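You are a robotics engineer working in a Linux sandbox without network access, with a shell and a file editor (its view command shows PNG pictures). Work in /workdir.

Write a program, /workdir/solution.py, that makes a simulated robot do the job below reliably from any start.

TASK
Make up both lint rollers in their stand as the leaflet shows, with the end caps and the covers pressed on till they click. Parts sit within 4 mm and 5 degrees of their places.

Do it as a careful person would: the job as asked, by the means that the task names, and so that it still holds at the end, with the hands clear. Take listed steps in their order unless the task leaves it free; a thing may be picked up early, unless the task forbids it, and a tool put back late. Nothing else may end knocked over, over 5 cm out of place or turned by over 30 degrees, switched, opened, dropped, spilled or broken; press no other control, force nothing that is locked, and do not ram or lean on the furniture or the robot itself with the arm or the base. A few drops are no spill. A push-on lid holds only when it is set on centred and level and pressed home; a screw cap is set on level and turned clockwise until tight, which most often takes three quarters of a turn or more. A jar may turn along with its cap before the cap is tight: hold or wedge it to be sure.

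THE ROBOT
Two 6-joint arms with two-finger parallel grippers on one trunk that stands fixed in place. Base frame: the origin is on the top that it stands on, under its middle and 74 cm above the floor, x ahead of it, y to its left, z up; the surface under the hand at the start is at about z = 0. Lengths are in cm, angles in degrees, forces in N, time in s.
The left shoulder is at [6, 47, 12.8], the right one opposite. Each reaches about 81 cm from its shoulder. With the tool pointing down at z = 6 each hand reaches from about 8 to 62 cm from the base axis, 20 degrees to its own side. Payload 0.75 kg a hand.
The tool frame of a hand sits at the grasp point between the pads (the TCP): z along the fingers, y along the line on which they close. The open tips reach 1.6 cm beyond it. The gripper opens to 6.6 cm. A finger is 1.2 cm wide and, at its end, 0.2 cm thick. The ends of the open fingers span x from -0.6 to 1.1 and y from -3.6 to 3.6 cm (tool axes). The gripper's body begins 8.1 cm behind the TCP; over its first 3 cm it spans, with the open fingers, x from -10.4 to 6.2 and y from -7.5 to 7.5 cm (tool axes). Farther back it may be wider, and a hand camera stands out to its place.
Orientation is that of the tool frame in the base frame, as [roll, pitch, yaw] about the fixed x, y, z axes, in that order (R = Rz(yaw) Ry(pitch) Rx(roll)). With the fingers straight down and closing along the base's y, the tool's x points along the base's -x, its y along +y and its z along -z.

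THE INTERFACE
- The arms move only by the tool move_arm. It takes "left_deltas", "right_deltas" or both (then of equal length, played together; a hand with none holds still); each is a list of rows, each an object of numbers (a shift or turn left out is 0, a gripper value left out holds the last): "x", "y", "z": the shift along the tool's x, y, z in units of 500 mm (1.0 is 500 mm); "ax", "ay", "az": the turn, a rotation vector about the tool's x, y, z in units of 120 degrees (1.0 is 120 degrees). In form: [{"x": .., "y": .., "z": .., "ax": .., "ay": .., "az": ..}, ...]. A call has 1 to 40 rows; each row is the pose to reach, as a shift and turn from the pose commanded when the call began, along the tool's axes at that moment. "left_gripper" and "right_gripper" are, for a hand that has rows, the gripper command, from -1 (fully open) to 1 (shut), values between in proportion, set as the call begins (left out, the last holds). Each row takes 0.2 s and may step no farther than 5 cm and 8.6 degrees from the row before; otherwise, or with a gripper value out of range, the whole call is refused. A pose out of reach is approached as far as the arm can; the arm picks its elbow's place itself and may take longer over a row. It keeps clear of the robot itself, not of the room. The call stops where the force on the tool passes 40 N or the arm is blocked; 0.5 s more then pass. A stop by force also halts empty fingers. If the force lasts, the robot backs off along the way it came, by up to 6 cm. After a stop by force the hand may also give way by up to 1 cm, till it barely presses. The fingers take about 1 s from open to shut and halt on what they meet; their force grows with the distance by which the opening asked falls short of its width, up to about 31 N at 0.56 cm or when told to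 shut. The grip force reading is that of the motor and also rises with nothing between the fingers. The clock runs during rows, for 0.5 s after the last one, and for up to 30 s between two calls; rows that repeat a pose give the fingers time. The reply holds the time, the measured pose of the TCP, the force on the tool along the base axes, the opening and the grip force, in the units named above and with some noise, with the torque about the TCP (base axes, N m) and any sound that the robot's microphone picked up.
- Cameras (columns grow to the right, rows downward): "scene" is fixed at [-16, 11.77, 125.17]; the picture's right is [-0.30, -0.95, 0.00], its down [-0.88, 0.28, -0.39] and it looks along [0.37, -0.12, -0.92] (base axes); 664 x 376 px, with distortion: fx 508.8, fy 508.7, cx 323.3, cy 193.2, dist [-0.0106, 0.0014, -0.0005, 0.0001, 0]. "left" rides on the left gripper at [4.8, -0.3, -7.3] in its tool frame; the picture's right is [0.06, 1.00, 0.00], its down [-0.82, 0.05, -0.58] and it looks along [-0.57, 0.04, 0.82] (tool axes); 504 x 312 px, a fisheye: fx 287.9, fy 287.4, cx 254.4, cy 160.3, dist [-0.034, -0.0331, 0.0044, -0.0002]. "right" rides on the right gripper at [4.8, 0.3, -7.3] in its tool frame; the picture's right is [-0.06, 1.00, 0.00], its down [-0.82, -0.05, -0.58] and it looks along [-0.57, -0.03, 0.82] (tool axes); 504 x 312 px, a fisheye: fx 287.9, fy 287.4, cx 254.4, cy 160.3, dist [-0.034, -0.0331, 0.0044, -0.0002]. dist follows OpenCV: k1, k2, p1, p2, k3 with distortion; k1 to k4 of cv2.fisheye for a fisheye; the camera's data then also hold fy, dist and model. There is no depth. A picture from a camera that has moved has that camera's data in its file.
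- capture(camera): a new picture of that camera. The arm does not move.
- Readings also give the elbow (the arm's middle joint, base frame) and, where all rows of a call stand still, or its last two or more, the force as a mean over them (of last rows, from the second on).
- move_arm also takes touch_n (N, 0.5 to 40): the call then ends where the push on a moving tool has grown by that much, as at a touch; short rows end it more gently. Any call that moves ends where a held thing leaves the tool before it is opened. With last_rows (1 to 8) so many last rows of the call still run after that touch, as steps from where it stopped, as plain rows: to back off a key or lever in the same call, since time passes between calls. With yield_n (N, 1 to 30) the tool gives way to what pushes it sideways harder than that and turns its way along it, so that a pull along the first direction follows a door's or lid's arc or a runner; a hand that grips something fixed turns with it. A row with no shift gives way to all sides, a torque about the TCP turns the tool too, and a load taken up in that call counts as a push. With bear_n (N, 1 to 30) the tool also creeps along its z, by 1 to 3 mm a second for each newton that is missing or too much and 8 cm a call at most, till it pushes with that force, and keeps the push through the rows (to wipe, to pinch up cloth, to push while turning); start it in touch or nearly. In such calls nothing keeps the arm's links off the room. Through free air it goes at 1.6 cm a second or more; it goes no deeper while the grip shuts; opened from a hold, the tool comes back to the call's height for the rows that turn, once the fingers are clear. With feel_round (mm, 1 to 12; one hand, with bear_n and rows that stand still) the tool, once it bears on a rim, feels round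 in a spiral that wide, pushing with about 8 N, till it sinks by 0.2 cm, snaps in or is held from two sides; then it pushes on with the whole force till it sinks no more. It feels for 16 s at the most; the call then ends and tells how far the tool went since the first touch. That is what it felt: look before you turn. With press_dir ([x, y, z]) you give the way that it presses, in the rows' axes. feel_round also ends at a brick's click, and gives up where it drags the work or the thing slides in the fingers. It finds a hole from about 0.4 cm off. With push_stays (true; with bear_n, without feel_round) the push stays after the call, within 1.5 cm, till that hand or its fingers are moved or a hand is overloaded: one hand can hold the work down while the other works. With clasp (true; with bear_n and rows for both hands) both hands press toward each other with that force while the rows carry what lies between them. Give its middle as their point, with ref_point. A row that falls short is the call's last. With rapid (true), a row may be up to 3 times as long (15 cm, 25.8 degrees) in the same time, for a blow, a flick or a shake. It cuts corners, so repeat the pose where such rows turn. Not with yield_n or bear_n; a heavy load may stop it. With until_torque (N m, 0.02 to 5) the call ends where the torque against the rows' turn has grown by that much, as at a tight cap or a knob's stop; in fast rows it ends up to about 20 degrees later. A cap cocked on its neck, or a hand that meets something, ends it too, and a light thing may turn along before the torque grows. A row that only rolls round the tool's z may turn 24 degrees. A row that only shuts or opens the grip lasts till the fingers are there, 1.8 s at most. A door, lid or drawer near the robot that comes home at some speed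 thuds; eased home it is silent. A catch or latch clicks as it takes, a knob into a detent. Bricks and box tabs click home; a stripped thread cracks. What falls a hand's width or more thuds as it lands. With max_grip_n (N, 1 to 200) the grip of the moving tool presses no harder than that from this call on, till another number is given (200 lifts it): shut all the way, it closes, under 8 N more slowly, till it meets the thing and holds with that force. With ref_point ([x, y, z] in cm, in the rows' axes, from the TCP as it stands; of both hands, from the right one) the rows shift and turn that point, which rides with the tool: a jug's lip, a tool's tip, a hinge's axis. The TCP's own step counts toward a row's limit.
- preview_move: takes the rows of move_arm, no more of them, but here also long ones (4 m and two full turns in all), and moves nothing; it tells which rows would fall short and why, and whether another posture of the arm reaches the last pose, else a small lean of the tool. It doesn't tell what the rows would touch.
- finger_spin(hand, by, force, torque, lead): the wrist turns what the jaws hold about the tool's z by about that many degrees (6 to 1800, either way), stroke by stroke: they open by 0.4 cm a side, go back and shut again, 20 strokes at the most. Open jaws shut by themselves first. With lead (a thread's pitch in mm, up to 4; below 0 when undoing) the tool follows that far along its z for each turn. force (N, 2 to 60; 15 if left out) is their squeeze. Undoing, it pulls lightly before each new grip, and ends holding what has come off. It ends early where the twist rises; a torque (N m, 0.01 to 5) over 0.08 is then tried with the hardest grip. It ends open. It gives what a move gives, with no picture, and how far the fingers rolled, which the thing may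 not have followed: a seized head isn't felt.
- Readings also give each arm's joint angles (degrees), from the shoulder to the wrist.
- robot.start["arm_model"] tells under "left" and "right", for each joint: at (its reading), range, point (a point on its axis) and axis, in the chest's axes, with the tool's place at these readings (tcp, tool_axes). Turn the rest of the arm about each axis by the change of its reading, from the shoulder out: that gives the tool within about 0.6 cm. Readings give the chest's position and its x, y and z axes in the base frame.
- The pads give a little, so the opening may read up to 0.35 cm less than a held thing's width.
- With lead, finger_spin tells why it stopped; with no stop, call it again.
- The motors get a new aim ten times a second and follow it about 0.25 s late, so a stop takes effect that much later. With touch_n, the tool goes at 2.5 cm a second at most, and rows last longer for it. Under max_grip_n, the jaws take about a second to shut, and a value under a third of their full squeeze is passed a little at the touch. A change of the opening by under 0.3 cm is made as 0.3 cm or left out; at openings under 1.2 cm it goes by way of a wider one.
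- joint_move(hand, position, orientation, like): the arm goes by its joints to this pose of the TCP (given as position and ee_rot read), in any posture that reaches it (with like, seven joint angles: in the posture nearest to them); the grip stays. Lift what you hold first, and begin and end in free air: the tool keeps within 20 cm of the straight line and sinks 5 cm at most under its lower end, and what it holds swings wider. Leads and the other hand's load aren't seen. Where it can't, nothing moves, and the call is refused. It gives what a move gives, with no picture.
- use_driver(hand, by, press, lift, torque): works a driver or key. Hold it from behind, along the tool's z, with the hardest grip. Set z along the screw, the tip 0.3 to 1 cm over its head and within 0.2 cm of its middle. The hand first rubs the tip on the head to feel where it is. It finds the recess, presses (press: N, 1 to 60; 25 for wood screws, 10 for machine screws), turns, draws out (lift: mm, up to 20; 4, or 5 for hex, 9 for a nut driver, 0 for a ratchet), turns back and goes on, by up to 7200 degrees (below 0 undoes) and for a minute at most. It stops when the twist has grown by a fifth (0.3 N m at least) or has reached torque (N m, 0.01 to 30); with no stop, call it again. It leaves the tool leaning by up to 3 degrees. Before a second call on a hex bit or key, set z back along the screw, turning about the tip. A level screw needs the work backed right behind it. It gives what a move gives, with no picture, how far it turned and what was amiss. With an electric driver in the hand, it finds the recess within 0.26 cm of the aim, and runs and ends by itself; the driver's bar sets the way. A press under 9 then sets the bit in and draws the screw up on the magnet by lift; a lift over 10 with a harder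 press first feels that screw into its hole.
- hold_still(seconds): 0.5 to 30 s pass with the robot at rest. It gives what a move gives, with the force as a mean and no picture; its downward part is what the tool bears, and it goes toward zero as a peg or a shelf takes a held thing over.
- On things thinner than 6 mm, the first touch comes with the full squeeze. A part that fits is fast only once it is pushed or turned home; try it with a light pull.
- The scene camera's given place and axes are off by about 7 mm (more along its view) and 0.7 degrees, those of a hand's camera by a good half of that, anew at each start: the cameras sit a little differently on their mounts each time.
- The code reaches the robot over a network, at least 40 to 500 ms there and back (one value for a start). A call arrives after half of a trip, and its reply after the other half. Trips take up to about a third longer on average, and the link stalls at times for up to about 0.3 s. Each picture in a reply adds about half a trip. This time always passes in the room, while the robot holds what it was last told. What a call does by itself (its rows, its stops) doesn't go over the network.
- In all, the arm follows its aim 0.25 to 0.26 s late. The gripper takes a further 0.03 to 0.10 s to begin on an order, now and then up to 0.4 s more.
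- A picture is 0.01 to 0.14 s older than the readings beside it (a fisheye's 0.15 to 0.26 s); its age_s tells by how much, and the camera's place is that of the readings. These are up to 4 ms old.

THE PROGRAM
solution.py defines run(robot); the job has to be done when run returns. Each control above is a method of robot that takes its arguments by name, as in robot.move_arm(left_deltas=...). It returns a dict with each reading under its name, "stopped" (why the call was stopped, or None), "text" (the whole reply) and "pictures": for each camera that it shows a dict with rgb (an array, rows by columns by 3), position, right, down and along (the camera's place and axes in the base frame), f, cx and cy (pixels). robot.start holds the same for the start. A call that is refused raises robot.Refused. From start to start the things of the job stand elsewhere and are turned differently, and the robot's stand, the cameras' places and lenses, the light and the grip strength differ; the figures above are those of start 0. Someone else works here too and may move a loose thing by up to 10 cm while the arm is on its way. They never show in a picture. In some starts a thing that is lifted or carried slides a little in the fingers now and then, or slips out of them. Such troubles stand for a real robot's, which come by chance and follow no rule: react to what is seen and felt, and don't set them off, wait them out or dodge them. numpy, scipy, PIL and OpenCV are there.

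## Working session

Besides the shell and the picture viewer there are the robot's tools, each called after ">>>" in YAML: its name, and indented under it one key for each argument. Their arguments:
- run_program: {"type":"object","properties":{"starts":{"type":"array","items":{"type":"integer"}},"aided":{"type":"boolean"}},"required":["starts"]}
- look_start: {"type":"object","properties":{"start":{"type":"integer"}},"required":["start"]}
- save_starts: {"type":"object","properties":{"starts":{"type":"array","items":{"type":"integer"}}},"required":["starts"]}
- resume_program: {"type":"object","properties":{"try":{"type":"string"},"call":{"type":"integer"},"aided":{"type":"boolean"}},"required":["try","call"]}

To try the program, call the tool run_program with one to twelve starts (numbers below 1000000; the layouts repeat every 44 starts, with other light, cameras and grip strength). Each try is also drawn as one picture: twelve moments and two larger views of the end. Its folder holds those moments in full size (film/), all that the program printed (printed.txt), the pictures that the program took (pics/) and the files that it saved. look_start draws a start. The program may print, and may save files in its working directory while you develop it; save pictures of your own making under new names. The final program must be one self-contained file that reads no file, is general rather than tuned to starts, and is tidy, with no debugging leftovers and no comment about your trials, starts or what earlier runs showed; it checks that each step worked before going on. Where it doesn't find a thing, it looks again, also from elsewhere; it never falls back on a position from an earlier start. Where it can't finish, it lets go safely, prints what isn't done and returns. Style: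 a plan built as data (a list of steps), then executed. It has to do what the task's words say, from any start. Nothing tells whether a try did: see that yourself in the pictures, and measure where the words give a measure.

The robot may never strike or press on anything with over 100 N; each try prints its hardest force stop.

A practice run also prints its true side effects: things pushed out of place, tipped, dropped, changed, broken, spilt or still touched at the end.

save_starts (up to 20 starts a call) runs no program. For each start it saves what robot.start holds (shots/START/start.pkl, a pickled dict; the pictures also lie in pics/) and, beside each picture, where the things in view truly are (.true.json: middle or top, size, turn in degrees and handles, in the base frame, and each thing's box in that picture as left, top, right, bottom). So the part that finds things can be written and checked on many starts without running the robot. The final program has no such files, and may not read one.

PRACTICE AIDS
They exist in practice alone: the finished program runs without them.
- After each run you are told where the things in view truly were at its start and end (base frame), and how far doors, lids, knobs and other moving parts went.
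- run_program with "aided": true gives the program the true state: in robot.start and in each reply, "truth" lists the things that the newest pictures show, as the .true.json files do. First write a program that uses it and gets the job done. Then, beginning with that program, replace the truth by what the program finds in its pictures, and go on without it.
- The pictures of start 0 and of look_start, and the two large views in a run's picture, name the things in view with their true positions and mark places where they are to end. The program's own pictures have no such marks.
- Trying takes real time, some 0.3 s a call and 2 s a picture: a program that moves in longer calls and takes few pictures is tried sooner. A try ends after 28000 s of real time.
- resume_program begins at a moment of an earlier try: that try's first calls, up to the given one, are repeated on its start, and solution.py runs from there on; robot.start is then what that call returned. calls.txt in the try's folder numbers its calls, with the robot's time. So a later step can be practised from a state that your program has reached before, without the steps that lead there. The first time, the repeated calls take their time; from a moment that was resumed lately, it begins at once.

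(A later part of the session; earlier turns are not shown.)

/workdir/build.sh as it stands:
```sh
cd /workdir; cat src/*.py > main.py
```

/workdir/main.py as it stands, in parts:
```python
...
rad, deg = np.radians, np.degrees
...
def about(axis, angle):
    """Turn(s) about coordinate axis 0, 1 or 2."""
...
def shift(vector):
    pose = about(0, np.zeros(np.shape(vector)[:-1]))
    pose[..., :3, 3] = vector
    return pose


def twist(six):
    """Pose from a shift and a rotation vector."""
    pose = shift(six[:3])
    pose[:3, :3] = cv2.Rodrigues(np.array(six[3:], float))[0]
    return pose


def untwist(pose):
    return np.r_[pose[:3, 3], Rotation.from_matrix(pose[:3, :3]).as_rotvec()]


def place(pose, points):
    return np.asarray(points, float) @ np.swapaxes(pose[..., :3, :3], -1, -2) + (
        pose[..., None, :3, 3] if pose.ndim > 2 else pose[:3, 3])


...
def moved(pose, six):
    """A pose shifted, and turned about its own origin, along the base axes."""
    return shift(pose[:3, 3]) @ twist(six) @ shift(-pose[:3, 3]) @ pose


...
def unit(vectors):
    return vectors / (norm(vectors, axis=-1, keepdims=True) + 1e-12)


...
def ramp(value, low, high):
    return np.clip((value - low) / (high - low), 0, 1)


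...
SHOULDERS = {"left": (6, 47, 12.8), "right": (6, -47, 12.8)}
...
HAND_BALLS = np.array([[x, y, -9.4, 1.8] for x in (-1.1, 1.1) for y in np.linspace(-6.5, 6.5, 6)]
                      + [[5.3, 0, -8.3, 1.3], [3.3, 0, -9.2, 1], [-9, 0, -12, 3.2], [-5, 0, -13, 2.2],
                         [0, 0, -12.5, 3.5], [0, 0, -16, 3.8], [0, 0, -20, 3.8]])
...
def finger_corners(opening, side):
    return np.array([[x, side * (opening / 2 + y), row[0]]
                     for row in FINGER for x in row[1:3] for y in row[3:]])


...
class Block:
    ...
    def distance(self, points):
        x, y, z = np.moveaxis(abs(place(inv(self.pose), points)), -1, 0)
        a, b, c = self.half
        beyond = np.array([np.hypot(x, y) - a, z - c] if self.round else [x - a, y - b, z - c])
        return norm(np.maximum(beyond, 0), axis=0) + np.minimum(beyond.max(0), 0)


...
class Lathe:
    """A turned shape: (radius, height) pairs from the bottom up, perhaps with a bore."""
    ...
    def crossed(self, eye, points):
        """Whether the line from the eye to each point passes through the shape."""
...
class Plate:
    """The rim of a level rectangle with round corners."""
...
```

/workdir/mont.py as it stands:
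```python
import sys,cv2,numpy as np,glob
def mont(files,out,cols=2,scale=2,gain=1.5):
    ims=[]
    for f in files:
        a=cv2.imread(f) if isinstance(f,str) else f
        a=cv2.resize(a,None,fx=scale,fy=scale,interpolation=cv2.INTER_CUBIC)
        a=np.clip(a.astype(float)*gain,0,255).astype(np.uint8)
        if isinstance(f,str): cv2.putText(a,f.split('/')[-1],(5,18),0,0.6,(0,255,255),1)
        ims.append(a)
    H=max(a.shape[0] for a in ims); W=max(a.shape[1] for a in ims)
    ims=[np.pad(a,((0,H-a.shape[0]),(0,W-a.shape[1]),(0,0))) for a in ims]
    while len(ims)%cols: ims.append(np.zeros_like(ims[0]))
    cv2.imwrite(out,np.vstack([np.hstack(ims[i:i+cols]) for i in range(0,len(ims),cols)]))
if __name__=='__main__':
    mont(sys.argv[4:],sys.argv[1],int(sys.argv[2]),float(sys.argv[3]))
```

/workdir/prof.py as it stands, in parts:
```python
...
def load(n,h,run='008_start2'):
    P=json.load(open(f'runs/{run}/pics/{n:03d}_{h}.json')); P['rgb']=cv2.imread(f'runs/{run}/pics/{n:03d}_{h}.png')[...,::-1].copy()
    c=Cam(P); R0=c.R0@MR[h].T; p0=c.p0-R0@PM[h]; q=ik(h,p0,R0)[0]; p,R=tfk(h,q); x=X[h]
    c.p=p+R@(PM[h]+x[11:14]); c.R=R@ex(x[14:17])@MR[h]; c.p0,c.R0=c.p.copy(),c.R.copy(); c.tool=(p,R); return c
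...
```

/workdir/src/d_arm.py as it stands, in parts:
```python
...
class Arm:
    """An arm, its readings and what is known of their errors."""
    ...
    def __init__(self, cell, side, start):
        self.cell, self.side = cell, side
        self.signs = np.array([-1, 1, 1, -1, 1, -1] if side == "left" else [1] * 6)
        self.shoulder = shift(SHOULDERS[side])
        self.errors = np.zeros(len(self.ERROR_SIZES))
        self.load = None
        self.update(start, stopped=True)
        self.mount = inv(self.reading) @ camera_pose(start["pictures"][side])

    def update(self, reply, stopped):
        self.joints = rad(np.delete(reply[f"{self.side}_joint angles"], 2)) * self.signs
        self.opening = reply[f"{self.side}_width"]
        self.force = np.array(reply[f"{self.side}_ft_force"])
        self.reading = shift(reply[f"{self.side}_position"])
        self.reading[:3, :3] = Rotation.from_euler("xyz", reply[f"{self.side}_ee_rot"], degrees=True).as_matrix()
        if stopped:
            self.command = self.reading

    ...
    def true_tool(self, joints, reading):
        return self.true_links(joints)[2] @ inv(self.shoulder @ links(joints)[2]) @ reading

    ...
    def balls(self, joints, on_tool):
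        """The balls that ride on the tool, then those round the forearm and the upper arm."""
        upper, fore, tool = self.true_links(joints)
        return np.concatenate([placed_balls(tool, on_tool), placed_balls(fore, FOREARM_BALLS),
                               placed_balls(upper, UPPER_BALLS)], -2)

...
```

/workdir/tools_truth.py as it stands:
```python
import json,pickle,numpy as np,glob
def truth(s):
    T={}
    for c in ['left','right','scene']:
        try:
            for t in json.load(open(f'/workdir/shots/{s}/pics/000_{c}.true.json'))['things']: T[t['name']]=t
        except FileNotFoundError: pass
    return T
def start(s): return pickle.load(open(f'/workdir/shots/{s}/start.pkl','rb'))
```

>>> run_program:
  starts: [12,15,18,22,35,39,40,43,8,24]
  aided: true

```text
start 12: the program ran to its end; ended at 133 s after 114 calls; force stops 0; side effects: none; picture: runs/010_start12/film.png
truly, at the start (base frame, cm): large roller handle middle [32.3, 26.0, 4.2], turned -90.0 degrees; large sticky roll middle [27.1, -17.4, 5.8], turned -105.0 degrees; small roller handle middle [31.3, 15.9, 4.2], turned -90.0 degrees; small sticky roll middle [27.4, -36.0, 4.8], turned 125.0 degrees; large end cap middle [48.9, 1.0, 1.5], turned 19.0 degrees; large roller cover middle [41.0, -7.8, 3.4], turned 43.0 degrees; small end cap middle [45.6, 13.9, 1.6], turned 59.0 degrees; small roller cover middle [16.9, -16.3, 2.9], turned 135.0 degrees; lint roller stand middle [29.5, -1.0, 3.3], turned -90.0 degrees; lint roller board middle [32.5, -1.0, 2.2], turned -90.0 degrees; lint roller leaflet middle [62.1, 0.3, 13.3], turned -90.0 degrees
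truly, at the end (base frame, cm): large roller handle middle [32.3, 26.0, 4.2], turned -90.0 degrees; large sticky roll middle [27.1, -17.4, 5.8], turned -105.0 degrees; small roller handle middle [31.3, 15.9, 4.2], turned -90.0 degrees; small sticky roll middle [27.4, -36.0, 4.8], turned 125.0 degrees; large end cap middle [48.9, 1.0, 1.5], turned 19.0 degrees; large roller cover middle [41.0, -7.8, 3.4], turned 43.0 degrees; small end cap middle [45.6, 13.9, 1.6], turned 59.0 degrees; small roller cover middle [16.9, -16.3, 2.9], turned 135.0 degrees

start 15: the program ran to its end; ended at 142 s after 113 calls; force stops 0; side effects: none; picture: runs/010_start15/film.png
truly, at the start (base frame, cm): large roller handle middle [27.3, 25.9, 4.2], turned -90.0 degrees; large sticky roll middle [22.2, -16.6, 5.8], turned -26.0 degrees; small roller handle middle [26.3, 15.9, 4.2], turned -90.0 degrees; small sticky roll middle [5.9, -20.9, 1.6], turned 87.0 degrees; large end cap middle [37.7, -10.4, 1.6], turned 149.0 degrees; large roller cover middle [45.3, -17.7, 2.6], turned 0.0 degrees; small end cap middle [42.6, 17.1, 1.6], turned -132.0 degrees; small roller cover middle [36.3, -33.3, 2.9], turned -126.0 degrees; lint roller stand middle [24.5, -1.0, 3.3], turned -90.0 degrees; lint roller board middle [27.5, -1.0, 2.2], turned -90.0 degrees; lint roller leaflet middle [57.0, -1.0, 13.3], turned -90.0 degrees
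truly, at the end (base frame, cm): large roller handle middle [27.3, 25.9, 4.2], turned -90.0 degrees; large sticky roll middle [22.2, -16.6, 5.8], turned -26.0 degrees; small roller handle middle [26.3, 15.9, 4.2], turned -90.0 degrees; small sticky roll middle [5.9, -20.9, 1.6], turned 87.0 degrees; large end cap middle [37.7, -10.4, 1.6], turned 149.0 degrees; large roller cover middle [45.3, -17.7, 2.6], turned 0.0 degrees; small end cap middle [42.6, 17.1, 1.6], turned -132.0 degrees; small roller cover middle [36.3, -33.3, 2.9], turned -126.0 degrees

start 18: the program crashed; ended at 0 s after 0 calls; force stops 0; side effects: none; picture: runs/010_start18/film.png
truly, at the start (base frame, cm): large roller handle middle [32.3, 30.9, 4.2], turned -90.0 degrees; large sticky roll middle [17.0, -10.2, 5.8], turned -160.0 degrees; small roller handle middle [31.3, 20.9, 4.2], turned -90.0 degrees; small sticky roll middle [19.1, -26.6, 4.8], turned -113.0 degrees; large end cap middle [46.9, 21.2, 1.6], turned -83.0 degrees; large roller cover middle [41.1, 8.1, 3.4], turned -153.0 degrees; small end cap middle [49.1, 15.0, 1.4], turned -153.0 degrees; small roller cover middle [42.2, -24.2, 2.9], turned 163.0 degrees; lint roller leaflet middle [62.1, 9.3, 13.3], turned -90.0 degrees
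truly, at the end (base frame, cm): large roller handle middle [32.3, 30.9, 4.2], turned -90.0 degrees; large sticky roll middle [17.0, -10.2, 5.8], turned -160.0 degrees; small roller handle middle [31.3, 20.9, 4.2], turned -90.0 degrees; small sticky roll middle [19.1, -26.6, 4.8], turned -113.0 degrees; large end cap middle [46.9, 21.2, 1.6], turned -83.0 degrees; large roller cover middle [41.1, 8.1, 3.4], turned -153.0 degrees; small end cap middle [49.1, 15.0, 1.4], turned -153.0 degrees; small roller cover middle [42.2, -24.2, 2.9], turned 163.0 degrees; lint roller leaflet middle [62.1, 9.3, 13.3], turned -90.0 degrees
Traceback (most recent call last):
  File "solution.py", line 6, in run
    B=np.array(T['lint roller board']['centre'])*[1,1,0]; S=B+[-3,0,3]
               ~^^^^^^^^^^^^^^^^^^^^^
KeyError: 'lint roller board'

start 22: the program ran to its end; ended at 150 s after 116 calls; force stops 0; side effects: none; picture: runs/010_start22/film.png
truly, at the start (base frame, cm): large roller handle middle [32.3, 21.0, 4.2], turned -90.0 degrees; large sticky roll middle [9.5, -20.4, 2.1], turned -91.0 degrees; small roller handle middle [31.3, 10.9, 4.2], turned -90.0 degrees; small sticky roll middle [21.6, -39.2, 4.8], turned -85.0 degrees; large end cap middle [45.4, 8.7, 1.6], turned 72.0 degrees; large roller cover middle [46.6, -15.9, 3.4], turned -161.0 degrees; small end cap middle [40.8, 1.9, 1.6], turned -179.0 degrees; small roller cover middle [31.1, -39.1, 2.9], turned -112.0 degrees; lint roller stand middle [29.5, -6.0, 3.3], turned -90.0 degrees; lint roller board middle [32.5, -6.0, 2.2], turned -90.0 degrees; lint roller leaflet middle [62.0, -6.0, 13.3], turned -90.0 degrees
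truly, at the end (base frame, cm): large roller handle middle [32.3, 21.0, 4.2], turned -90.0 degrees; large sticky roll middle [9.5, -20.4, 2.1], turned -91.0 degrees; small roller handle middle [31.3, 10.9, 4.2], turned -90.0 degrees; small sticky roll middle [21.6, -39.2, 4.8], turned -85.0 degrees; large end cap middle [45.4, 8.7, 1.6], turned 72.0 degrees; large roller cover middle [46.6, -15.9, 3.4], turned -161.0 degrees; small end cap middle [40.8, 1.9, 1.6], turned -179.0 degrees; small roller cover middle [31.1, -39.1, 2.9], turned -112.0 degrees

start 35: the program ran to its end; ended at 155 s after 114 calls; force stops 0; side effects: none; picture: runs/010_start35/film.png
truly, at the start (base frame, cm): large roller handle middle [32.3, 26.0, 4.2], turned -90.0 degrees; large sticky roll middle [29.1, -28.8, 5.8], turned 3.0 degrees; small roller handle middle [31.3, 15.9, 4.2], turned -90.0 degrees; small sticky roll middle [20.5, -30.2, 4.8], turned -80.0 degrees; large end cap middle [38.7, -11.1, 1.6], turned 85.0 degrees; large roller cover middle [40.7, -18.4, 3.4], turned -81.0 degrees; small end cap middle [49.3, -5.4, 1.3], turned 73.0 degrees; small roller cover middle [37.9, -34.9, 2.9], turned 154.0 degrees; lint roller stand middle [29.5, -1.0, 3.3], turned -90.0 degrees; lint roller board middle [32.5, -1.0, 2.2], turned -90.0 degrees; lint roller leaflet middle [62.0, -1.0, 13.3], turned -90.0 degrees
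truly, at the end (base frame, cm): large roller handle middle [32.3, 26.0, 4.2], turned -90.0 degrees; large sticky roll middle [29.1, -28.8, 5.8], turned 3.0 degrees; small roller handle middle [31.3, 15.9, 4.2], turned -90.0 degrees; small sticky roll middle [20.5, -30.2, 4.8], turned -80.0 degrees; large end cap middle [38.7, -11.1, 1.6], turned 85.0 degrees; large roller cover middle [40.7, -18.4, 3.4], turned -81.0 degrees; small end cap middle [49.3, -5.4, 1.3], turned 73.0 degrees; small roller cover middle [37.9, -34.9, 2.9], turned 154.0 degrees

start 39: the program ran to its end; ended at 129 s after 114 calls; force stops 0; side effects: none; picture: runs/010_start39/film.png
truly, at the start (base frame, cm): large roller handle middle [32.3, 26.0, 4.2], turned -90.0 degrees; large sticky roll middle [38.7, -35.9, 5.8], turned 67.0 degrees; small roller handle middle [31.3, 15.9, 4.2], turned -90.0 degrees; small sticky roll middle [11.4, -28.4, 1.5], turned 89.0 degrees; large end cap middle [39.3, -10.9, 1.6], turned 103.0 degrees; large roller cover middle [41.7, -17.3, 3.4], turned 138.0 degrees; small end cap middle [39.9, -3.0, 1.6], turned -70.0 degrees; small roller cover middle [31.7, -30.7, 2.9], turned 88.0 degrees; lint roller stand middle [29.5, -1.0, 3.3], turned -90.0 degrees; lint roller board middle [32.5, -1.0, 2.2], turned -90.0 degrees; lint roller leaflet middle [62.0, -1.0, 13.3], turned -90.0 degrees
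truly, at the end (base frame, cm): large roller handle middle [32.3, 26.0, 4.2], turned -90.0 degrees; large sticky roll middle [38.7, -35.9, 5.8], turned 67.0 degrees; small roller handle middle [31.3, 15.9, 4.2], turned -90.0 degrees; small sticky roll middle [11.4, -28.4, 1.5], turned 89.0 degrees; large end cap middle [39.3, -10.9, 1.6], turned 103.0 degrees; large roller cover middle [41.7, -17.3, 3.4], turned 138.0 degrees; small end cap middle [39.9, -3.0, 1.6], turned -70.0 degrees; small roller cover middle [31.7, -30.7, 2.9], turned 88.0 degrees

start 40: the program ran to its end; ended at 171 s after 114 calls; force stops 0; side effects: none; picture: runs/010_start40/film.png
truly, at the start (base frame, cm): large roller handle middle [32.3, 25.9, 4.2], turned -90.0 degrees; large sticky roll middle [18.2, -7.0, 5.8], turned -103.0 degrees; small roller handle middle [31.3, 15.9, 4.2], turned -90.0 degrees; small sticky roll middle [17.0, -24.9, 4.8], turned -57.0 degrees; large end cap middle [31.8, -16.1, 1.6], turned 89.0 degrees; large roller cover middle [42.8, -15.3, 3.4], turned -16.0 degrees; small end cap middle [49.4, -11.4, 1.3], turned -17.0 degrees; small roller cover middle [44.5, -24.4, 2.9], turned 61.0 degrees; lint roller stand middle [29.5, -1.0, 3.3], turned -90.0 degrees; lint roller board middle [32.5, -1.0, 2.2], turned -90.0 degrees; lint roller leaflet middle [62.0, -1.0, 13.3], turned -90.0 degrees
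truly, at the end (base frame, cm): large roller handle middle [32.3, 25.9, 4.2], turned -90.0 degrees; large sticky roll middle [18.2, -7.0, 5.8], turned -103.0 degrees; small roller handle middle [31.3, 15.9, 4.2], turned -90.0 degrees; small sticky roll middle [17.0, -24.9, 4.8], turned -57.0 degrees; large end cap middle [31.8, -16.1, 1.6], turned 89.0 degrees; large roller cover middle [42.8, -15.3, 3.4], turned -16.0 degrees; small end cap middle [49.4, -11.4, 1.3], turned -17.0 degrees; small roller cover middle [44.5, -24.4, 2.9], turned 61.0 degrees

start 43: the program ran to its end; ended at 147 s after 114 calls; force stops 0; side effects: none; picture: runs/010_start43/film.png
truly, at the start (base frame, cm): large roller handle middle [32.3, 25.9, 4.2], turned -90.0 degrees; large sticky roll middle [37.2, -35.3, 5.8], turned -119.0 degrees; small roller handle middle [31.3, 15.9, 4.2], turned -90.0 degrees; small sticky roll middle [20.5, -25.4, 4.8], turned 149.0 degrees; large end cap middle [48.0, 10.8, 1.6], turned 127.0 degrees; large roller cover middle [41.7, -4.7, 3.4], turned -47.0 degrees; small end cap middle [49.2, -5.2, 1.3], turned 127.0 degrees; small roller cover middle [23.4, -18.8, 2.9], turned -166.0 degrees; lint roller stand middle [29.5, -1.0, 3.3], turned -90.0 degrees; lint roller board middle [32.5, -1.0, 2.2], turned -90.0 degrees; lint roller leaflet middle [62.0, -1.0, 13.3], turned -90.0 degrees
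truly, at the end (base frame, cm): large roller handle middle [32.3, 25.9, 4.2], turned -90.0 degrees; large sticky roll middle [37.2, -35.3, 5.8], turned -119.0 degrees; small roller handle middle [31.3, 15.9, 4.2], turned -90.0 degrees; small sticky roll middle [20.5, -25.4, 4.8], turned 149.0 degrees; large end cap middle [48.0, 10.8, 1.6], turned 127.0 degrees; large roller cover middle [41.7, -4.7, 3.4], turned -47.0 degrees; small end cap middle [49.2, -5.2, 1.3], turned 127.0 degrees; small roller cover middle [23.4, -18.8, 2.9], turned -166.0 degrees

start 8: the program ran to its end; ended at 140 s after 116 calls; force stops 0; side effects: none; picture: runs/010_start8/film.png
truly, at the start (base frame, cm): large roller handle middle [32.3, 20.9, 4.2], turned -90.0 degrees; large sticky roll middle [34.9, -33.8, 5.8], turned 120.0 degrees; small roller handle middle [31.3, 10.9, 4.2], turned -90.0 degrees; small sticky roll middle [24.6, -33.8, 4.8], turned -134.0 degrees; large end cap middle [48.2, -14.6, 1.6], turned 84.0 degrees; large roller cover middle [33.5, -24.6, 3.4], turned -119.0 degrees; small end cap middle [43.1, -20.8, 1.6], turned -114.0 degrees; small roller cover middle [47.1, -28.3, 2.9], turned -173.0 degrees; lint roller stand middle [29.5, -6.0, 3.3], turned -90.0 degrees; lint roller board middle [32.5, -6.0, 2.2], turned -90.0 degrees; lint roller leaflet middle [62.0, -6.0, 13.3], turned -90.0 degrees
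truly, at the end (base frame, cm): large roller handle middle [32.3, 20.9, 4.2], turned -90.0 degrees; large sticky roll middle [34.9, -33.8, 5.8], turned 120.0 degrees; small roller handle middle [31.3, 10.9, 4.2], turned -90.0 degrees; small sticky roll middle [24.6, -33.8, 4.8], turned -134.0 degrees; large end cap middle [48.2, -14.6, 1.6], turned 84.0 degrees; large roller cover middle [33.5, -24.6, 3.4], turned -119.0 degrees; small end cap middle [43.1, -20.8, 1.6], turned -114.0 degrees; small roller cover middle [47.1, -28.3, 2.9], turned -173.0 degrees

start 24: the program ran to its end; ended at 142 s after 118 calls; force stops 0; side effects: none; picture: runs/010_start24/film.png
truly, at the start (base frame, cm): large roller handle middle [32.3, 36.0, 4.2], turned -90.0 degrees; large sticky roll middle [19.7, -0.5, 5.8], turned 40.0 degrees; small roller handle middle [31.3, 25.9, 4.2], turned -90.0 degrees; small sticky roll middle [28.2, -20.4, 4.8], turned 148.0 degrees; large end cap middle [47.5, -1.4, 1.6], turned 59.0 degrees; large roller cover middle [44.7, 19.0, 3.4], turned 88.0 degrees; small end cap middle [43.9, -12.7, 1.6], turned -66.0 degrees; small roller cover middle [26.4, -11.4, 2.9], turned 149.0 degrees; lint roller stand middle [29.5, 9.0, 3.3], turned -90.0 degrees; lint roller board middle [32.5, 9.0, 2.2], turned -90.0 degrees; lint roller leaflet middle [62.0, 6.8, 13.3], turned -90.0 degrees
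truly, at the end (base frame, cm): large roller handle middle [32.3, 36.0, 4.2], turned -90.0 degrees; large sticky roll middle [19.7, -0.5, 5.8], turned 40.0 degrees; small roller handle middle [31.3, 25.9, 4.2], turned -90.0 degrees; small sticky roll middle [28.2, -20.4, 4.8], turned 148.0 degrees; large end cap middle [47.5, -1.4, 1.6], turned 59.0 degrees; large roller cover middle [44.7, 19.0, 3.4], turned 88.0 degrees; small end cap middle [43.9, -12.7, 1.6], turned -66.0 degrees; small roller cover middle [26.4, -11.4, 2.9], turned 149.0 degrees
```

```bash
cd /workdir; python3 mont.py my/a.png 5 0.78 $(ls runs/010_start12/pics/*_{right,left}.png | sort | tail -n +3 | head -25)
```

```text
(no output)
```

View /workdir/my/a.png

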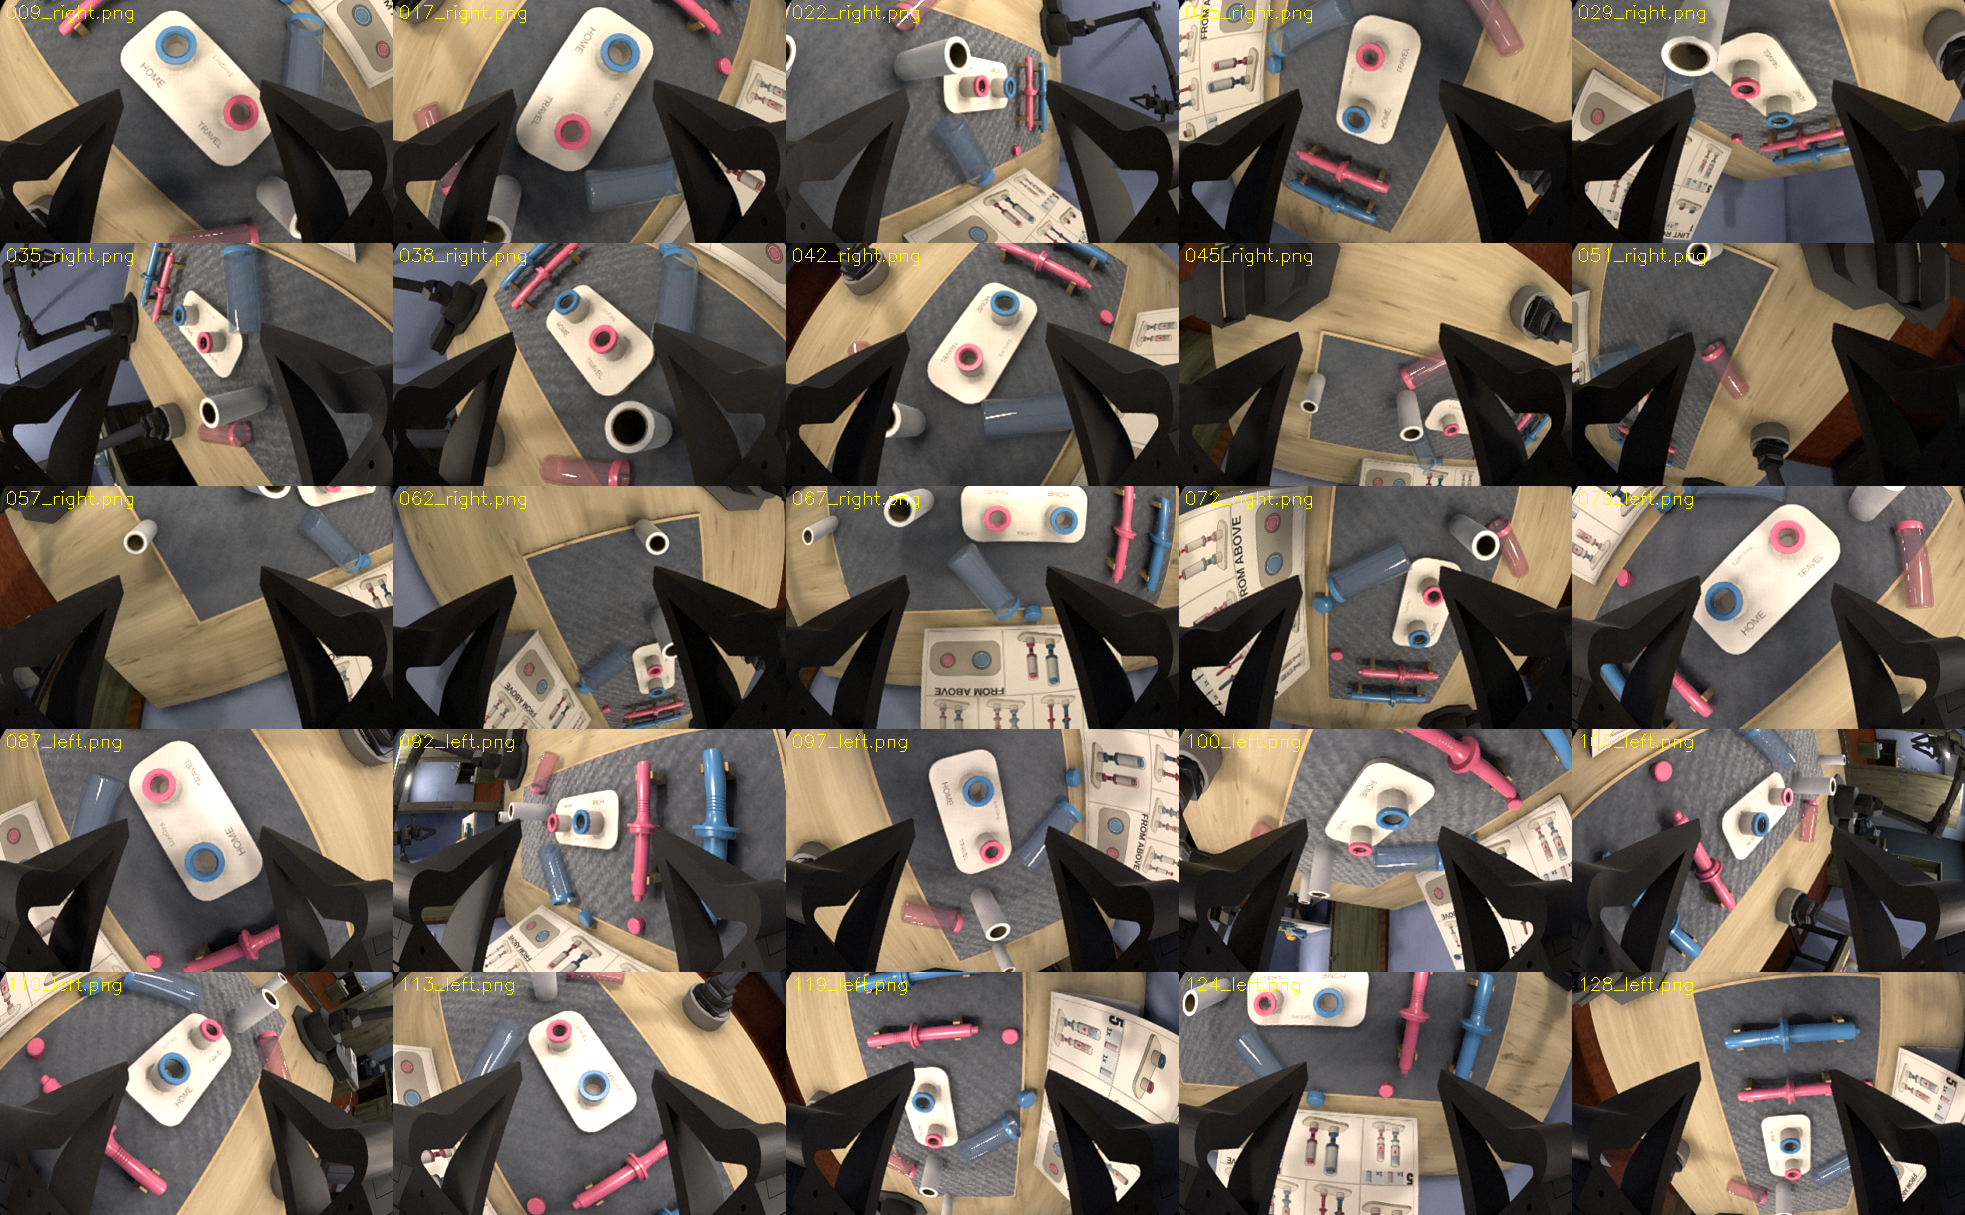

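```bash
cd /workdir; cat >> src/b_things.py <<'E'


@dataclass(eq=False)
class Thing:
    """Something that can be seen. While it is held, its pose is that in the holder's tool frame."""
    name: str
    shapes: list
    pose: np.ndarray = None
    holder: "Arm" = None

    def pose_in(self, view):
        return view.tools[self.holder] @ self.pose if self.holder else self.pose

    @property
    def world(self):
        return self.holder.tool @ self.pose if self.holder else self.pose


BOARD_TOP, STAND_TOP, COLLAR_TOP, CRADLE_HEIGHT = 0.8, 1.9, 5.7, 4.2
BOARD_HALF = np.array([16, 36])
STAND_ON_BOARD = np.array([-3, 0, 0])
SOCKETS = {"blue": np.array([0.6, 4.8, 0]), "pink": np.array([0.6, -4.83, 0])}


def make_scenery():
    def collar(colour, radius, bore):
        return Lathe(colour, [(radius, 5.03), (radius, 5.6), (radius - 0.1, COLLAR_TOP)], bore, SOCKETS[colour])

    return (Thing("board", [Plate("mat", 15.37, 35.32, BOARD_TOP, 0, 1.0)]),
            Thing("stand", [Plate("white", 5, 10, STAND_TOP, 2.82, 0.6),
                            collar("blue", 2.07, 1.25), collar("pink", 1.83, 1.0)]))
E
cat > src/c_view.py <<'E'


# ---------------------------------------------------------------- pictures

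def camera_pose(picture):
    pose = shift(picture["position"])
    pose[:3, :3] = Rotation.from_matrix(np.transpose([picture[k] for k in ("right", "down", "along")])).as_matrix()
    return pose


def tones(rgb):
    """Logarithms of brightness, of red over green and of blue over green."""
    r, g, b = np.moveaxis(np.log(np.maximum(rgb, 0) + 6), -1, 0)
    return np.array([(r + g + b) / 3, r - g, b - g])


def likeness(colour, tone):
    """How much a tone looks like a colour; across an edge of that colour it drops by up to 1."""
    light, red, blue = tone
    return {"mat": lambda: 2 * blue - 0.4 * light,
            "white": lambda: light,
            "blue": lambda: ramp(-red, 0.18, 0.55),
            "pink": lambda: ramp(red, 0.25, 0.65) * ramp(blue, -0.1, 0.08),
            "clear blue": lambda: -5 * np.clip(red, -0.35, 0.2),
            "clear pink": lambda: 4 * np.clip(red, -0.2, 0.45),
            "paper": lambda: ramp(light, 3.9, 4.7) * ramp(np.hypot(red, blue), 0.17, 0.08)}[colour]()


def contrast(colour, inside, outside):
    if colour == "paper":
        light, red, blue = inside - outside
        return np.minimum(2 * np.sqrt(light ** 2 + 6 * red ** 2 + 6 * blue ** 2), 1.2) * ramp(
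            likeness(colour, inside), 0, 0.3)
    return likeness(colour, inside) - likeness(colour, outside)


@dataclass
class Match:
    """Outline points of a thing, each with the plane through the camera in which its edge was seen."""
    view: "View"
    thing: Thing
    points: np.ndarray
    planes: np.ndarray
    expected: int

    def errors(self):
        seen = place(inv(self.view.pose) @ self.thing.pose_in(self.view), self.points)
        return self.view.focal[0] * (unit(seen) * self.planes).sum(1)


class View:
    """A picture, with the camera's pose and the state of both arms when it was taken."""

    def __init__(self, picture, arm=None):
        self.arm, self.pose = arm, camera_pose(picture)
        self.rgb = picture["rgb"].astype(np.float32)
        self.focal = np.array([picture["f"], picture.get("fy", picture["f"])])
        self.centre = np.array([picture["cx"], picture["cy"]])
        self.fisheye = np.r_[np.flip(picture["dist"]), 1] if picture.get("model") == "fisheye" else None
        if arm:
            self.rgb /= arm.colour_cast.astype(np.float32)
            self.states = {each: (each.joints, each.reading, each.opening) for each in arm.cell.arms}
            self.locate()

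    def locate(self):
        self.tools = {arm: arm.true_tool(joints, reading) for arm, (joints, reading, _) in self.states.items()}
        self.pose = self.tools[self.arm] @ self.arm.camera_mount

    @property
    def eye(self):
        return self.pose[:3, 3]

    def project(self, points):
        seen = place(inv(self.pose), points)
        if self.fisheye is None:
            return seen[..., :2] / seen[..., 2:] * self.focal + self.centre
        off_axis = norm(seen[..., :2], axis=-1, keepdims=True) + 1e-9
        angle = np.arctan2(off_axis, seen[..., 2:])
        angle *= np.polyval(self.fisheye, np.minimum(angle ** 2, 1.5))
        return seen[..., :2] * angle / off_axis * self.focal + self.centre

    def framed(self, pixels, border=4):
        return ((pixels > border) & (pixels < np.array(self.rgb.shape[1::-1]) - 1 - border)).all(-1)

    def colours(self, pixels):
        return cv2.remap(self.rgb, pixels.astype(np.float32), None, cv2.INTER_CUBIC,
                         borderMode=cv2.BORDER_REPLICATE)

    def behind_arms(self, points):
        """Whether a finger or the other arm is in the way of each point."""
        rays, hidden = points - self.eye, np.zeros(len(points), bool)
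        for arm, (joints, _, opening) in self.states.items():
            eye, local = place(inv(self.tools[arm]), self.eye), rays @ self.tools[arm][:3, :3]
            for side in (1, -1):
                faces = ConvexHull(finger_corners(opening, side)).equations
                rate = local @ faces[:, :3].T
                cuts = (0.12 - faces[:, 3] - faces[:, :3] @ eye) / rate
                hidden |= np.where(rate < 0, cuts, 0).max(1) < np.where(rate > 0, cuts, 1).min(1)
            if arm is not self.arm:
                hidden |= through_balls(self.eye, points, arm.balls(joints, HAND_BALLS))
        return hidden

    def outline(self, thing, shape):
        """The part of a shape's silhouette that nothing known hides or blends with."""
        pose = thing.pose_in(self)
        points, across = shape.outline(place(inv(pose), self.eye))
        world = place(pose, points + 0.1 * across)
        shown = self.framed(self.project(world)) & ~self.behind_arms(world)
        for other in self.arm.cell.things():
            local = inv(other.pose_in(self))
            for body in other.shapes:
                if body.opaque and body is not shape and shown.any():
                    depth = 9 if body.colour == shape.colour else 1
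                    ends = self.eye + depth * (world[shown] - self.eye)
                    shown[shown] = ~body.crossed(place(local, self.eye), place(local, ends))
        return points[shown], across[shown]

    def match(self, thing, reach):
        """Looks for the thing's edges within so many pixels of where they are expected."""
        pose, found, expected = thing.pose_in(self), [np.zeros((0, 6))], 0
        to_camera = inv(self.pose) @ pose
        for shape in thing.shapes:
            points, across = self.outline(thing, shape)
            if len(points):
                pixels = self.project(place(pose, points))
                outward = (self.project(place(pose, points + 0.01 * across)) - pixels) / 0.01
                offset, clear = self.edges(pixels, unit(outward), reach, shape.colour)
                seen, planes = place(to_camera, points), across @ to_camera[:3, :3].T
                planes -= seen * (offset / norm(outward, axis=1) / (seen ** 2).sum(1))[:, None]
                found.append(np.c_[points, unit(planes)][clear])
                expected += len(points)
        return Match(self, thing, *np.hsplit(np.vstack(found), 2), expected)

    def edges(self, pixels, outward, reach, colour):
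        """Along each outward line: where the colour ends, and whether it clearly does."""
        steps = np.arange(-np.ceil(reach) - 4, np.ceil(reach) + 4.1, 0.5)
        lines = pixels[:, None] + steps[:, None] * outward[:, None]
        along = outward[:, None, ::-1] * [-1, 1]
        rgb = sum(self.colours(lines + k * along) for k in (-1, 0, 1)) / 3
        tone, row = tones(rgb), np.arange(len(pixels))[:, None]
        drop = contrast(colour, tone[..., 5:-11], tone[..., 11:-5])
        best = np.argmax(drop * (1 - 0.3 * (steps[8:-8] / reach) ** 2), 1)[:, None]
        at, window = best + 8, np.arange(-3, 4)
        slope = -np.gradient((rgb * unit(rgb[row, at - 4] - rgb[row, at + 4])).sum(-1), axis=1)
        at = at + window[np.argmax(slope[row, at + window], 1), None] + window
        weights = np.maximum(slope[row, at] - 0.4 * slope[row, at].max(1, keepdims=True), 0) + 1e-9
        return (weights * steps[at]).sum(1) / weights.sum(1), drop[row, best][:, 0] > 0.3

    def best_overlay(self, things, moves):
        """Of these small moves of the whole scene, the one that lays the things' outlines on their edges."""
        tone, score = tones(cv2.GaussianBlur(self.rgb, (0, 0), 1.5)), 0
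        for thing in things:
            for shape in thing.shapes:
                points, across = shape.outline(place(inv(thing.pose), self.eye))
                if isinstance(shape, Lathe):
                    points, across = points[::3], across[::3]
                image = likeness(shape.colour, tone).astype(np.float32)
                pixels = [self.project(place(moves @ thing.pose, points + depth * across))
                          for depth in ((-0.3, 1.0) if isinstance(shape, Lathe) else (-0.9, 0.9))]
                inside, outside = (cv2.remap(image, p.astype(np.float32), None, cv2.INTER_LINEAR) for p in pixels)
                drop = np.clip(inside - outside, -0.3, 0.7) * (self.framed(pixels[0]) & self.framed(pixels[1]))
                score = score + drop.mean(1) * (2 if shape.colour == "mat" else 1)
        return moves[np.argmax(score)]


def through_balls(eyes, points, balls):
    """Whether the line from an eye to a point passes through any of the balls."""
    rays, offsets = (points - eyes)[..., None, :], balls[:, :3] - eyes[..., None, :]
    nearest = np.clip((rays * offsets).sum(-1) / (rays * rays).sum(-1), 0, 1)
    return (norm(offsets - nearest[..., None] * rays, axis=-1) < balls[:, 3]).any(-1)


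def adjust(assign, sizes, matches, scale, start=None):
    """Finds the values, each of about its given size, that best explain the matches when assigned."""
    weights = [2 / np.sqrt(1 + match.expected / 15) for match in matches]

    def misfit(values):
        assign(values * sizes)
        errors = np.concatenate([match.errors() for match in matches])
        tamed = np.sign(errors) * scale * np.sqrt(np.log1p((errors / scale) ** 2))
        return np.r_[tamed * np.repeat(weights, [len(match.points) for match in matches]), values]

    first = np.zeros(len(sizes)) if start is None else start / sizes
    values = least_squares(misfit, first, diff_step=None, ftol=1e-3, max_nfev=15).x * sizes
    assign(values)
    return values


def agreement(matches):
    """The share of the expected outline that was seen within a pixel of its place."""
    return sum((abs(match.errors()) < 1).sum() for match in matches) / (20 + sum(m.expected for m in matches))
E
python3 - <<'E'
s=open('/workdir/src/d_arm.py').read()
s=s.replace("        self.load = None\n","        self.colour_cast = np.ones(3)\n        self.load = None\n")
open('/workdir/src/d_arm.py','w').write(s)
E
cat > src/e_cell.py <<'E'


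# ---------------------------------------------------------------- the workplace

class Cell:
    """The robot and all that it knows of its workplace."""

    def __init__(self, robot):
        self.robot = robot
        self.random = np.random.default_rng(0)
        self.arms = [Arm(self, side, robot.start) for side in SHOULDERS]
        self.board, self.stand = make_scenery()
        self.parts = []

    def other(self, arm):
        return self.arms[arm is self.arms[0]]

    def things(self):
        return [thing for thing in [self.stand] + self.parts if thing.pose is not None]

    def call(self, control, mover, **arguments):
        reply = getattr(self.robot, control)(**arguments)
        for arm in self.arms:
            arm.update(reply, arm is mover and reply["stopped"])
        return reply

    def free_space(self, balls):
        return np.min([block.distance(balls[..., :3]) for block in self.blocks], 0) - balls[..., 3]

    def find_board(self, view):
        """Lays board and stand where the scene picture shows them."""
        self.board.pose = shift([30, 0, 0])
        for span, step, turn in ((16, 1.0, 0), (1.5, 0.5, 4)):
            self.stand.pose = self.board.pose @ shift(STAND_ON_BOARD)
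            slides = np.arange(-span, span + 0.1, step)
            moves = np.array([moved(self.board.pose, [x, y, 0, 0, 0, rad(yaw)]) for x, y, yaw in
                              itertools.product(slides, slides, range(-turn, turn + 1))]) @ inv(self.board.pose)
            self.board.pose = view.best_overlay([self.board, self.stand], moves) @ self.board.pose
        self.stand.pose = self.board.pose @ shift(STAND_ON_BOARD)

    def register(self, view):
        """Matches board and stand in a picture whose camera pose may be some degrees off."""
        scenery, angles = [self.board, self.stand], rad(np.arange(-11, 11.1, 1))
        turns = about(0, angles)[:, None, None] @ about(1, angles)[:, None] @ about(2, rad([-5, 0, 5]))
        start = view.best_overlay(scenery, view.pose @ turns.reshape(-1, 4, 4) @ inv(view.pose))
        start, values = inv(start) @ view.pose, None
        view.pose = start
        for reach in (14, 10, 6, 4, 3):
            matches = [view.match(thing, reach) for thing in scenery]
            values = adjust(lambda six: setattr(view, "pose", start @ twist(six)),
                            np.repeat([1.5, 0.1], 3), matches, max(reach / 5, 0.5), values)
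        return matches

    def calibrate(self, matches):
        """Finds the errors of both arms, and the poses of board and stand, from all the matches."""
        views, values = {match.view for match in matches}, None
        board, count = self.board.pose, len(Arm.ERROR_SIZES)

        def assign(numbers):
            self.arms[0].errors, self.arms[1].errors, on_table, on_board = np.split(
                numbers, [count, 2 * count, 2 * count + 3])
            self.board.pose = board @ twist(np.insert(on_table, [2] * 3, 0))
            self.stand.pose = self.board.pose @ shift(STAND_ON_BOARD) @ twist(np.insert(on_board, [2] * 3, 0))
            for view in views:
                view.locate()

        sizes = np.r_[Arm.ERROR_SIZES, Arm.ERROR_SIZES, 3, 3, 0.05, 0.1, 0.1, 0.005]
        for scale in (20, 3, 1):
            values = adjust(assign, sizes, matches, scale, values)
        matches = [match.view.match(match.thing, 3) for match in matches]
        adjust(assign, sizes, matches, 1, values)
        return matches
E
sh build.sh
cat > fake.py <<'E'
import warnings; warnings.simplefilter('ignore')
from main import *
from tools_truth import *
import time,sys,os
from mont import mont
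np.set_printoptions(precision=2,suppress=True,linewidth=200)
class Fake:
    Refused=RuntimeError
    def __init__(s,n): s.start=start(n) if isinstance(n,int) else n
RUNS={int(d.split('start')[1]):d for d in sorted(glob.glob('runs/009*')+glob.glob('runs/010*')) if os.path.exists(d+'/log.pkl')}
def mkview(c,e):
    for a in c.arms: a.joints,a.reading,a.opening=e['states'][a.side]
    v=View(e['pic'],[a for a in c.arms if a.side==e['side']][0]); v.tag=e['tag']; return v
def draw(v,matches=(),things=(),k=2):
    im=cv2.resize(np.clip(v.rgb*1.3,0,255).astype(np.uint8)[...,::-1],None,fx=k,fy=k,interpolation=cv2.INTER_CUBIC)
    def dot(u,col): cv2.circle(im,(int((u[0]+.5)*k),int((u[1]+.5)*k)),1,col,-1)
    for t in list(things)+[m.thing for m in matches if m.view is v]:
        for s in t.shapes:
            for u in v.project(place(t.pose_in(v),v.outline(t,s)[0])): dot(u,(0,255,255))
    for m in matches:
        if m.view is v:
            for u,e in zip(v.project(place(m.thing.pose_in(v),m.points)),m.errors()): dot(u,(0,255,0) if abs(e)<1 else (0,0,255))
    return im
E
cat > t1.py <<'E'
from fake import *
for n in list(range(47))+[55]:
    c=Cell(Fake(n)); T=truth(n); t=time.time(); c.find_board(View(c.robot.start['pictures']['scene']))
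    B=np.array(T['large roller handle']['centre'])-[-.2,26.95,4.2]
    print(n,(c.board.pose[:3,3]-B)[:2],'%.0f'%deg(untwist(c.board.pose)[5]),end='; ')
print(time.time()-t)
E
python3 t1.py
cat > t2.py <<'E'
from fake import *
for n in map(int,sys.argv[1:]) if sys.argv[1:] else RUNS:
    L=pickle.load(open(RUNS[n]+'/log.pkl','rb')); c=Cell(Fake(L['start'])); c.find_board(View(L['log'][0]['pic'])); t=time.time(); M=[]; q=[]
    for e in L['log'][1:]:
        if e['tag']=='survey':
            m=c.register(mkview(c,e)); q.append(agreement(m)); M+=m
    t1=time.time(); M=c.calibrate(M)
    print(n,'%.1f %.1f'%(t1-t,time.time()-t1),np.array(q)); print('          ',np.array([agreement(M[i:i+2]) for i in range(0,len(M),2)]),'med %.2f'%np.median(abs(np.concatenate([m.errors() for m in M]))))
    B=np.array(truth(n)['lint roller board']['centre']); print('   board',(c.board.pose[:3,3]-B)[:2],deg(untwist(c.board.pose)[5]).round(2),'stand',untwist(inv(c.board.pose)@c.stand.pose)[[0,1,5]],[np.r_[deg(a.errors[:6]),a.errors[12:15]].round(1) for a in c.arms])
    pickle.dump(([a.errors for a in c.arms],c.board.pose,c.stand.pose),open(f'my/cal{n}.pkl','wb'))
mont([draw(m.view,M) for m in M[::4]][:6],'my/a.png',2,1,1)
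E
python3 t2.py
```

```text
0 [0.   0.05] 0; 1 [-1.    1.95] 1; 2 [1.   1.05] 1; 3 [-1.   -1.05] 0; 4 [-2.   -1.05] 0; 5 [0.   0.05] -1; 6 [0.5  2.95] 0; 7 [1.5  0.45] 0; 8 [1.   0.55] 0; 9 [-2.   -2.45] 0; 10 [ 1.   -1.45] 0; 11 [2.5  3.05] 0; 12 [ 1.   -0.05] 0; 13 [1.   1.55] 0; 14 [ 0.   -1.05] -1; 15 [1.   1.55] 0; 16 [-0.5  -1.05] 0; 17 [ 1.5  -0.95] 1; 18 [ 0.5  -0.95] 0; 19 [-0.5   0.95] 0; 20 [-1.5   0.45] 0; 21 [-1.   -0.55] 1; 22 [ 0.5  -0.05] 0; 23 [-1.    0.45] 0; 24 [ 0.5  -0.05] 0; 25 [1.5  0.45] -1; 26 [ 1.   -0.45] 0; 27 [0.5  0.95] 0; 28 [ 0.5  -1.05] 0; 29 [2.   0.55] 0; 30 [-0.5   0.45] 0; 31 [-0.5   0.95] 0; 32 [ 0.   -0.05] 0; 33 [-0.5  -1.05] 0; 34 [0.   1.95] 0; 35 [0.5  0.45] 1; 36 [-0.5  -0.05] -1; 37 [0.5  0.05] 0; 38 [0.5  0.55] 0; 39 [-0.5   0.45] 0; 40 [-2.    0.05] 0; 41 [ 0.5  -0.55] 0; 42 [ 0.5  -0.55] 0; 43 [0.   0.55] 0; 44 [-1.   -0.95] 0; 45 [-1.   -1.55] 0; 46 [-1.5  -0.95] 0; 55 [0.5  1.05] 0; 0.0941622257232666
11 2.4 2.9 [0.74 0.72 0.76 0.75 0.45 0.74 0.71 0.63 0.74 0.77 0.74 0.7  0.65 0.68 0.77 0.48]
           [0.78 0.79 0.76 0.75 0.73 0.76 0.69 0.69 0.82 0.78 0.78 0.76 0.74 0.71 0.72 0.56] med 0.24
   board [-0.44  0.17] -0.04 stand [-3.01 -0.04  0.  ] [array([-0.8,  0.4,  0.1,  2.3,  0.9, -2.5, -0.4, -0. , -0.2]), array([-0.1, -0.2,  0.5,  0.2,  1. ,  2.1, -0.6, -0.2,  0.6])]
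12 2.4 2.9 [0.8  0.79 0.77 0.73 0.49 0.77 0.68 0.7  0.8  0.82 0.77 0.75 0.74 0.66 0.69 0.57]
           [0.8  0.79 0.75 0.74 0.72 0.76 0.69 0.69 0.83 0.83 0.8  0.76 0.75 0.64 0.7  0.58] med 0.23
   board [0.25 0.16] 0.11 stand [-3.02 -0.03  0.  ] [array([-0.2, -0.1, -0.5,  0.8,  0.1, -0.6,  0.9,  0.3, -0.7]), array([-0.2,  0.3, -0. ,  0.9, -0.7, -2.7,  0.2,  0.3, -0.3])]
15 2.7 2.8 [0.8  0.77 0.82 0.7  0.49 0.73 0.71 0.66 0.73 0.74 0.79 0.69 0.67 0.73 0.74 0.54]
           [0.83 0.79 0.78 0.72 0.74 0.76 0.7  0.67 0.84 0.76 0.79 0.73 0.74 0.75 0.72 0.58] med 0.23
   board [-0.2 -0. ] 0.36 stand [-3.02  0.03  0.  ] [array([ 0.7,  0.3, -0.2, -1.7,  1.9,  1.6,  0. , -0.4, -0.9]), array([ 0.2,  0.1,  0.1,  0.6, -0.6,  5.8,  0.8,  0.2, -0.3])]
22 2.7 2.7 [0.77 0.77 0.79 0.76 0.53 0.75 0.72 0.71 0.79 0.8  0.74 0.75 0.71 0.67 0.69 0.67]
           [0.8  0.77 0.8  0.78 0.74 0.77 0.71 0.69 0.79 0.78 0.74 0.74 0.72 0.66 0.7  0.67] med 0.22
   board [ 0.07 -0.37] -0.48 stand [-3.01  0.05  0.  ] [array([ 0.1,  0.5, -0.5, -1.7, -0.7,  2. , -0.6,  0.5,  0.1]), array([ 0.1,  0.3, -0.1, -1.8,  1.1,  2.9, -0.2,  0.1, -0.2])]
24 2.5 3.0 [0.76 0.77 0.78 0.71 0.5  0.76 0.71 0.71 0.77 0.79 0.71 0.76 0.77 0.81 0.68 0.58]
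           [0.78 0.77 0.75 0.73 0.71 0.77 0.72 0.76 0.79 0.79 0.73 0.75 0.76 0.82 0.65 0.56] med 0.29
   board [0.57 0.13] -0.36 stand [-3.03  0.01  0.  ] [array([-1.7,  0.1, -0.6,  3.2, -2.5,  1. , -0.2, -0.4, -0.4]), array([-2.1, -0.2, -0.8,  6. ,  1.3, -1.4,  0.3,  0.5, -0.5])]
35 2.6 2.8 [0.82 0.81 0.82 0.75 0.75 0.76 0.7  0.72 0.82 0.79 0.78 0.71 0.7  0.74 0.72 0.57]
           [0.84 0.81 0.78 0.74 0.76 0.78 0.71 0.7  0.83 0.8  0.79 0.74 0.71 0.71 0.73 0.58] med 0.23
   board [-0.38  0.  ] 0.16 stand [-3.01 -0.01  0.  ] [array([ 0.4,  0.5, -0.1, -0.8,  1.7,  1.5, -0.3, -0.2,  0.1]), array([ 0.5,  0.3,  0.3, -1.2,  0.2, -0.2,  0.6,  0. , -0.2])]
39 2.5 2.6 [0.81 0.77 0.82 0.75 0.53 0.78 0.69 0.71 0.74 0.77 0.78 0.71 0.71 0.74 0.72 0.56]
           [0.81 0.78 0.81 0.74 0.74 0.78 0.69 0.7  0.8  0.77 0.79 0.77 0.73 0.72 0.72 0.57] med 0.22
   board [ 0.74 -0.44] -0.54 stand [-3.03  0.02  0.  ] [array([ 0. ,  0.3, -0.1, -2.2, -3.7,  0. , -0.4,  0.2,  0.4]), array([-0. ,  0.3,  0.2, -1.8, -1. , -3.3, -0. ,  0.1, -0.6])]
40 2.5 3.0 [0.78 0.71 0.79 0.72 0.68 0.74 0.7  0.68 0.73 0.7  0.69 0.7  0.71 0.66 0.68 0.61]
           [0.79 0.77 0.82 0.76 0.7  0.77 0.72 0.69 0.78 0.74 0.7  0.71 0.75 0.69 0.7  0.64] med 0.24
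   board [-0.07 -0.15] -0.04 stand [-3.03  0.04  0.  ] [array([-1.4,  0.2, -0.3,  3.7,  0.6, -1.2, -0. ,  0.1,  0.2]), array([ 1.7, -0. , -0.3, -5.6,  0.7, -3.3,  0.3,  0.1, -0.3])]
43 2.5 2.9 [0.81 0.8  0.81 0.75 0.51 0.79 0.7  0.7  0.77 0.79 0.76 0.76 0.76 0.68 0.67 0.6 ]
           [0.8  0.79 0.78 0.75 0.73 0.79 0.69 0.72 0.8  0.79 0.82 0.76 0.76 0.68 0.71 0.61] med 0.26
   board [-0.14  0.29] -0.25 stand [-3.01 -0.05  0.  ] [array([-2. ,  0.3,  0.2,  5.7, -1.1,  1.9, -0.3,  0.2,  0.1]), array([-1.1,  0.3,  0.5,  2.6,  1. , -0.8,  0.4, -0. , -0.1])]
8 2.4 3.2 [0.79 0.8  0.77 0.76 0.5  0.77 0.68 0.71 0.77 0.74 0.77 0.71 0.73 0.72 0.73 0.57]
           [0.82 0.81 0.78 0.74 0.72 0.78 0.72 0.71 0.78 0.73 0.76 0.73 0.76 0.73 0.73 0.6 ] med 0.24
   board [0.23 0.09] 0.05 stand [-3.01 -0.02  0.  ] [array([ 1. ,  0.5,  0.2, -3.1, -0.7, -3.7, -0.3,  0. ,  0.8]), array([-1.1,  0.1, -0.1,  4. , -0.6, -6.9,  0.2,  0.2,  0.1])]
```

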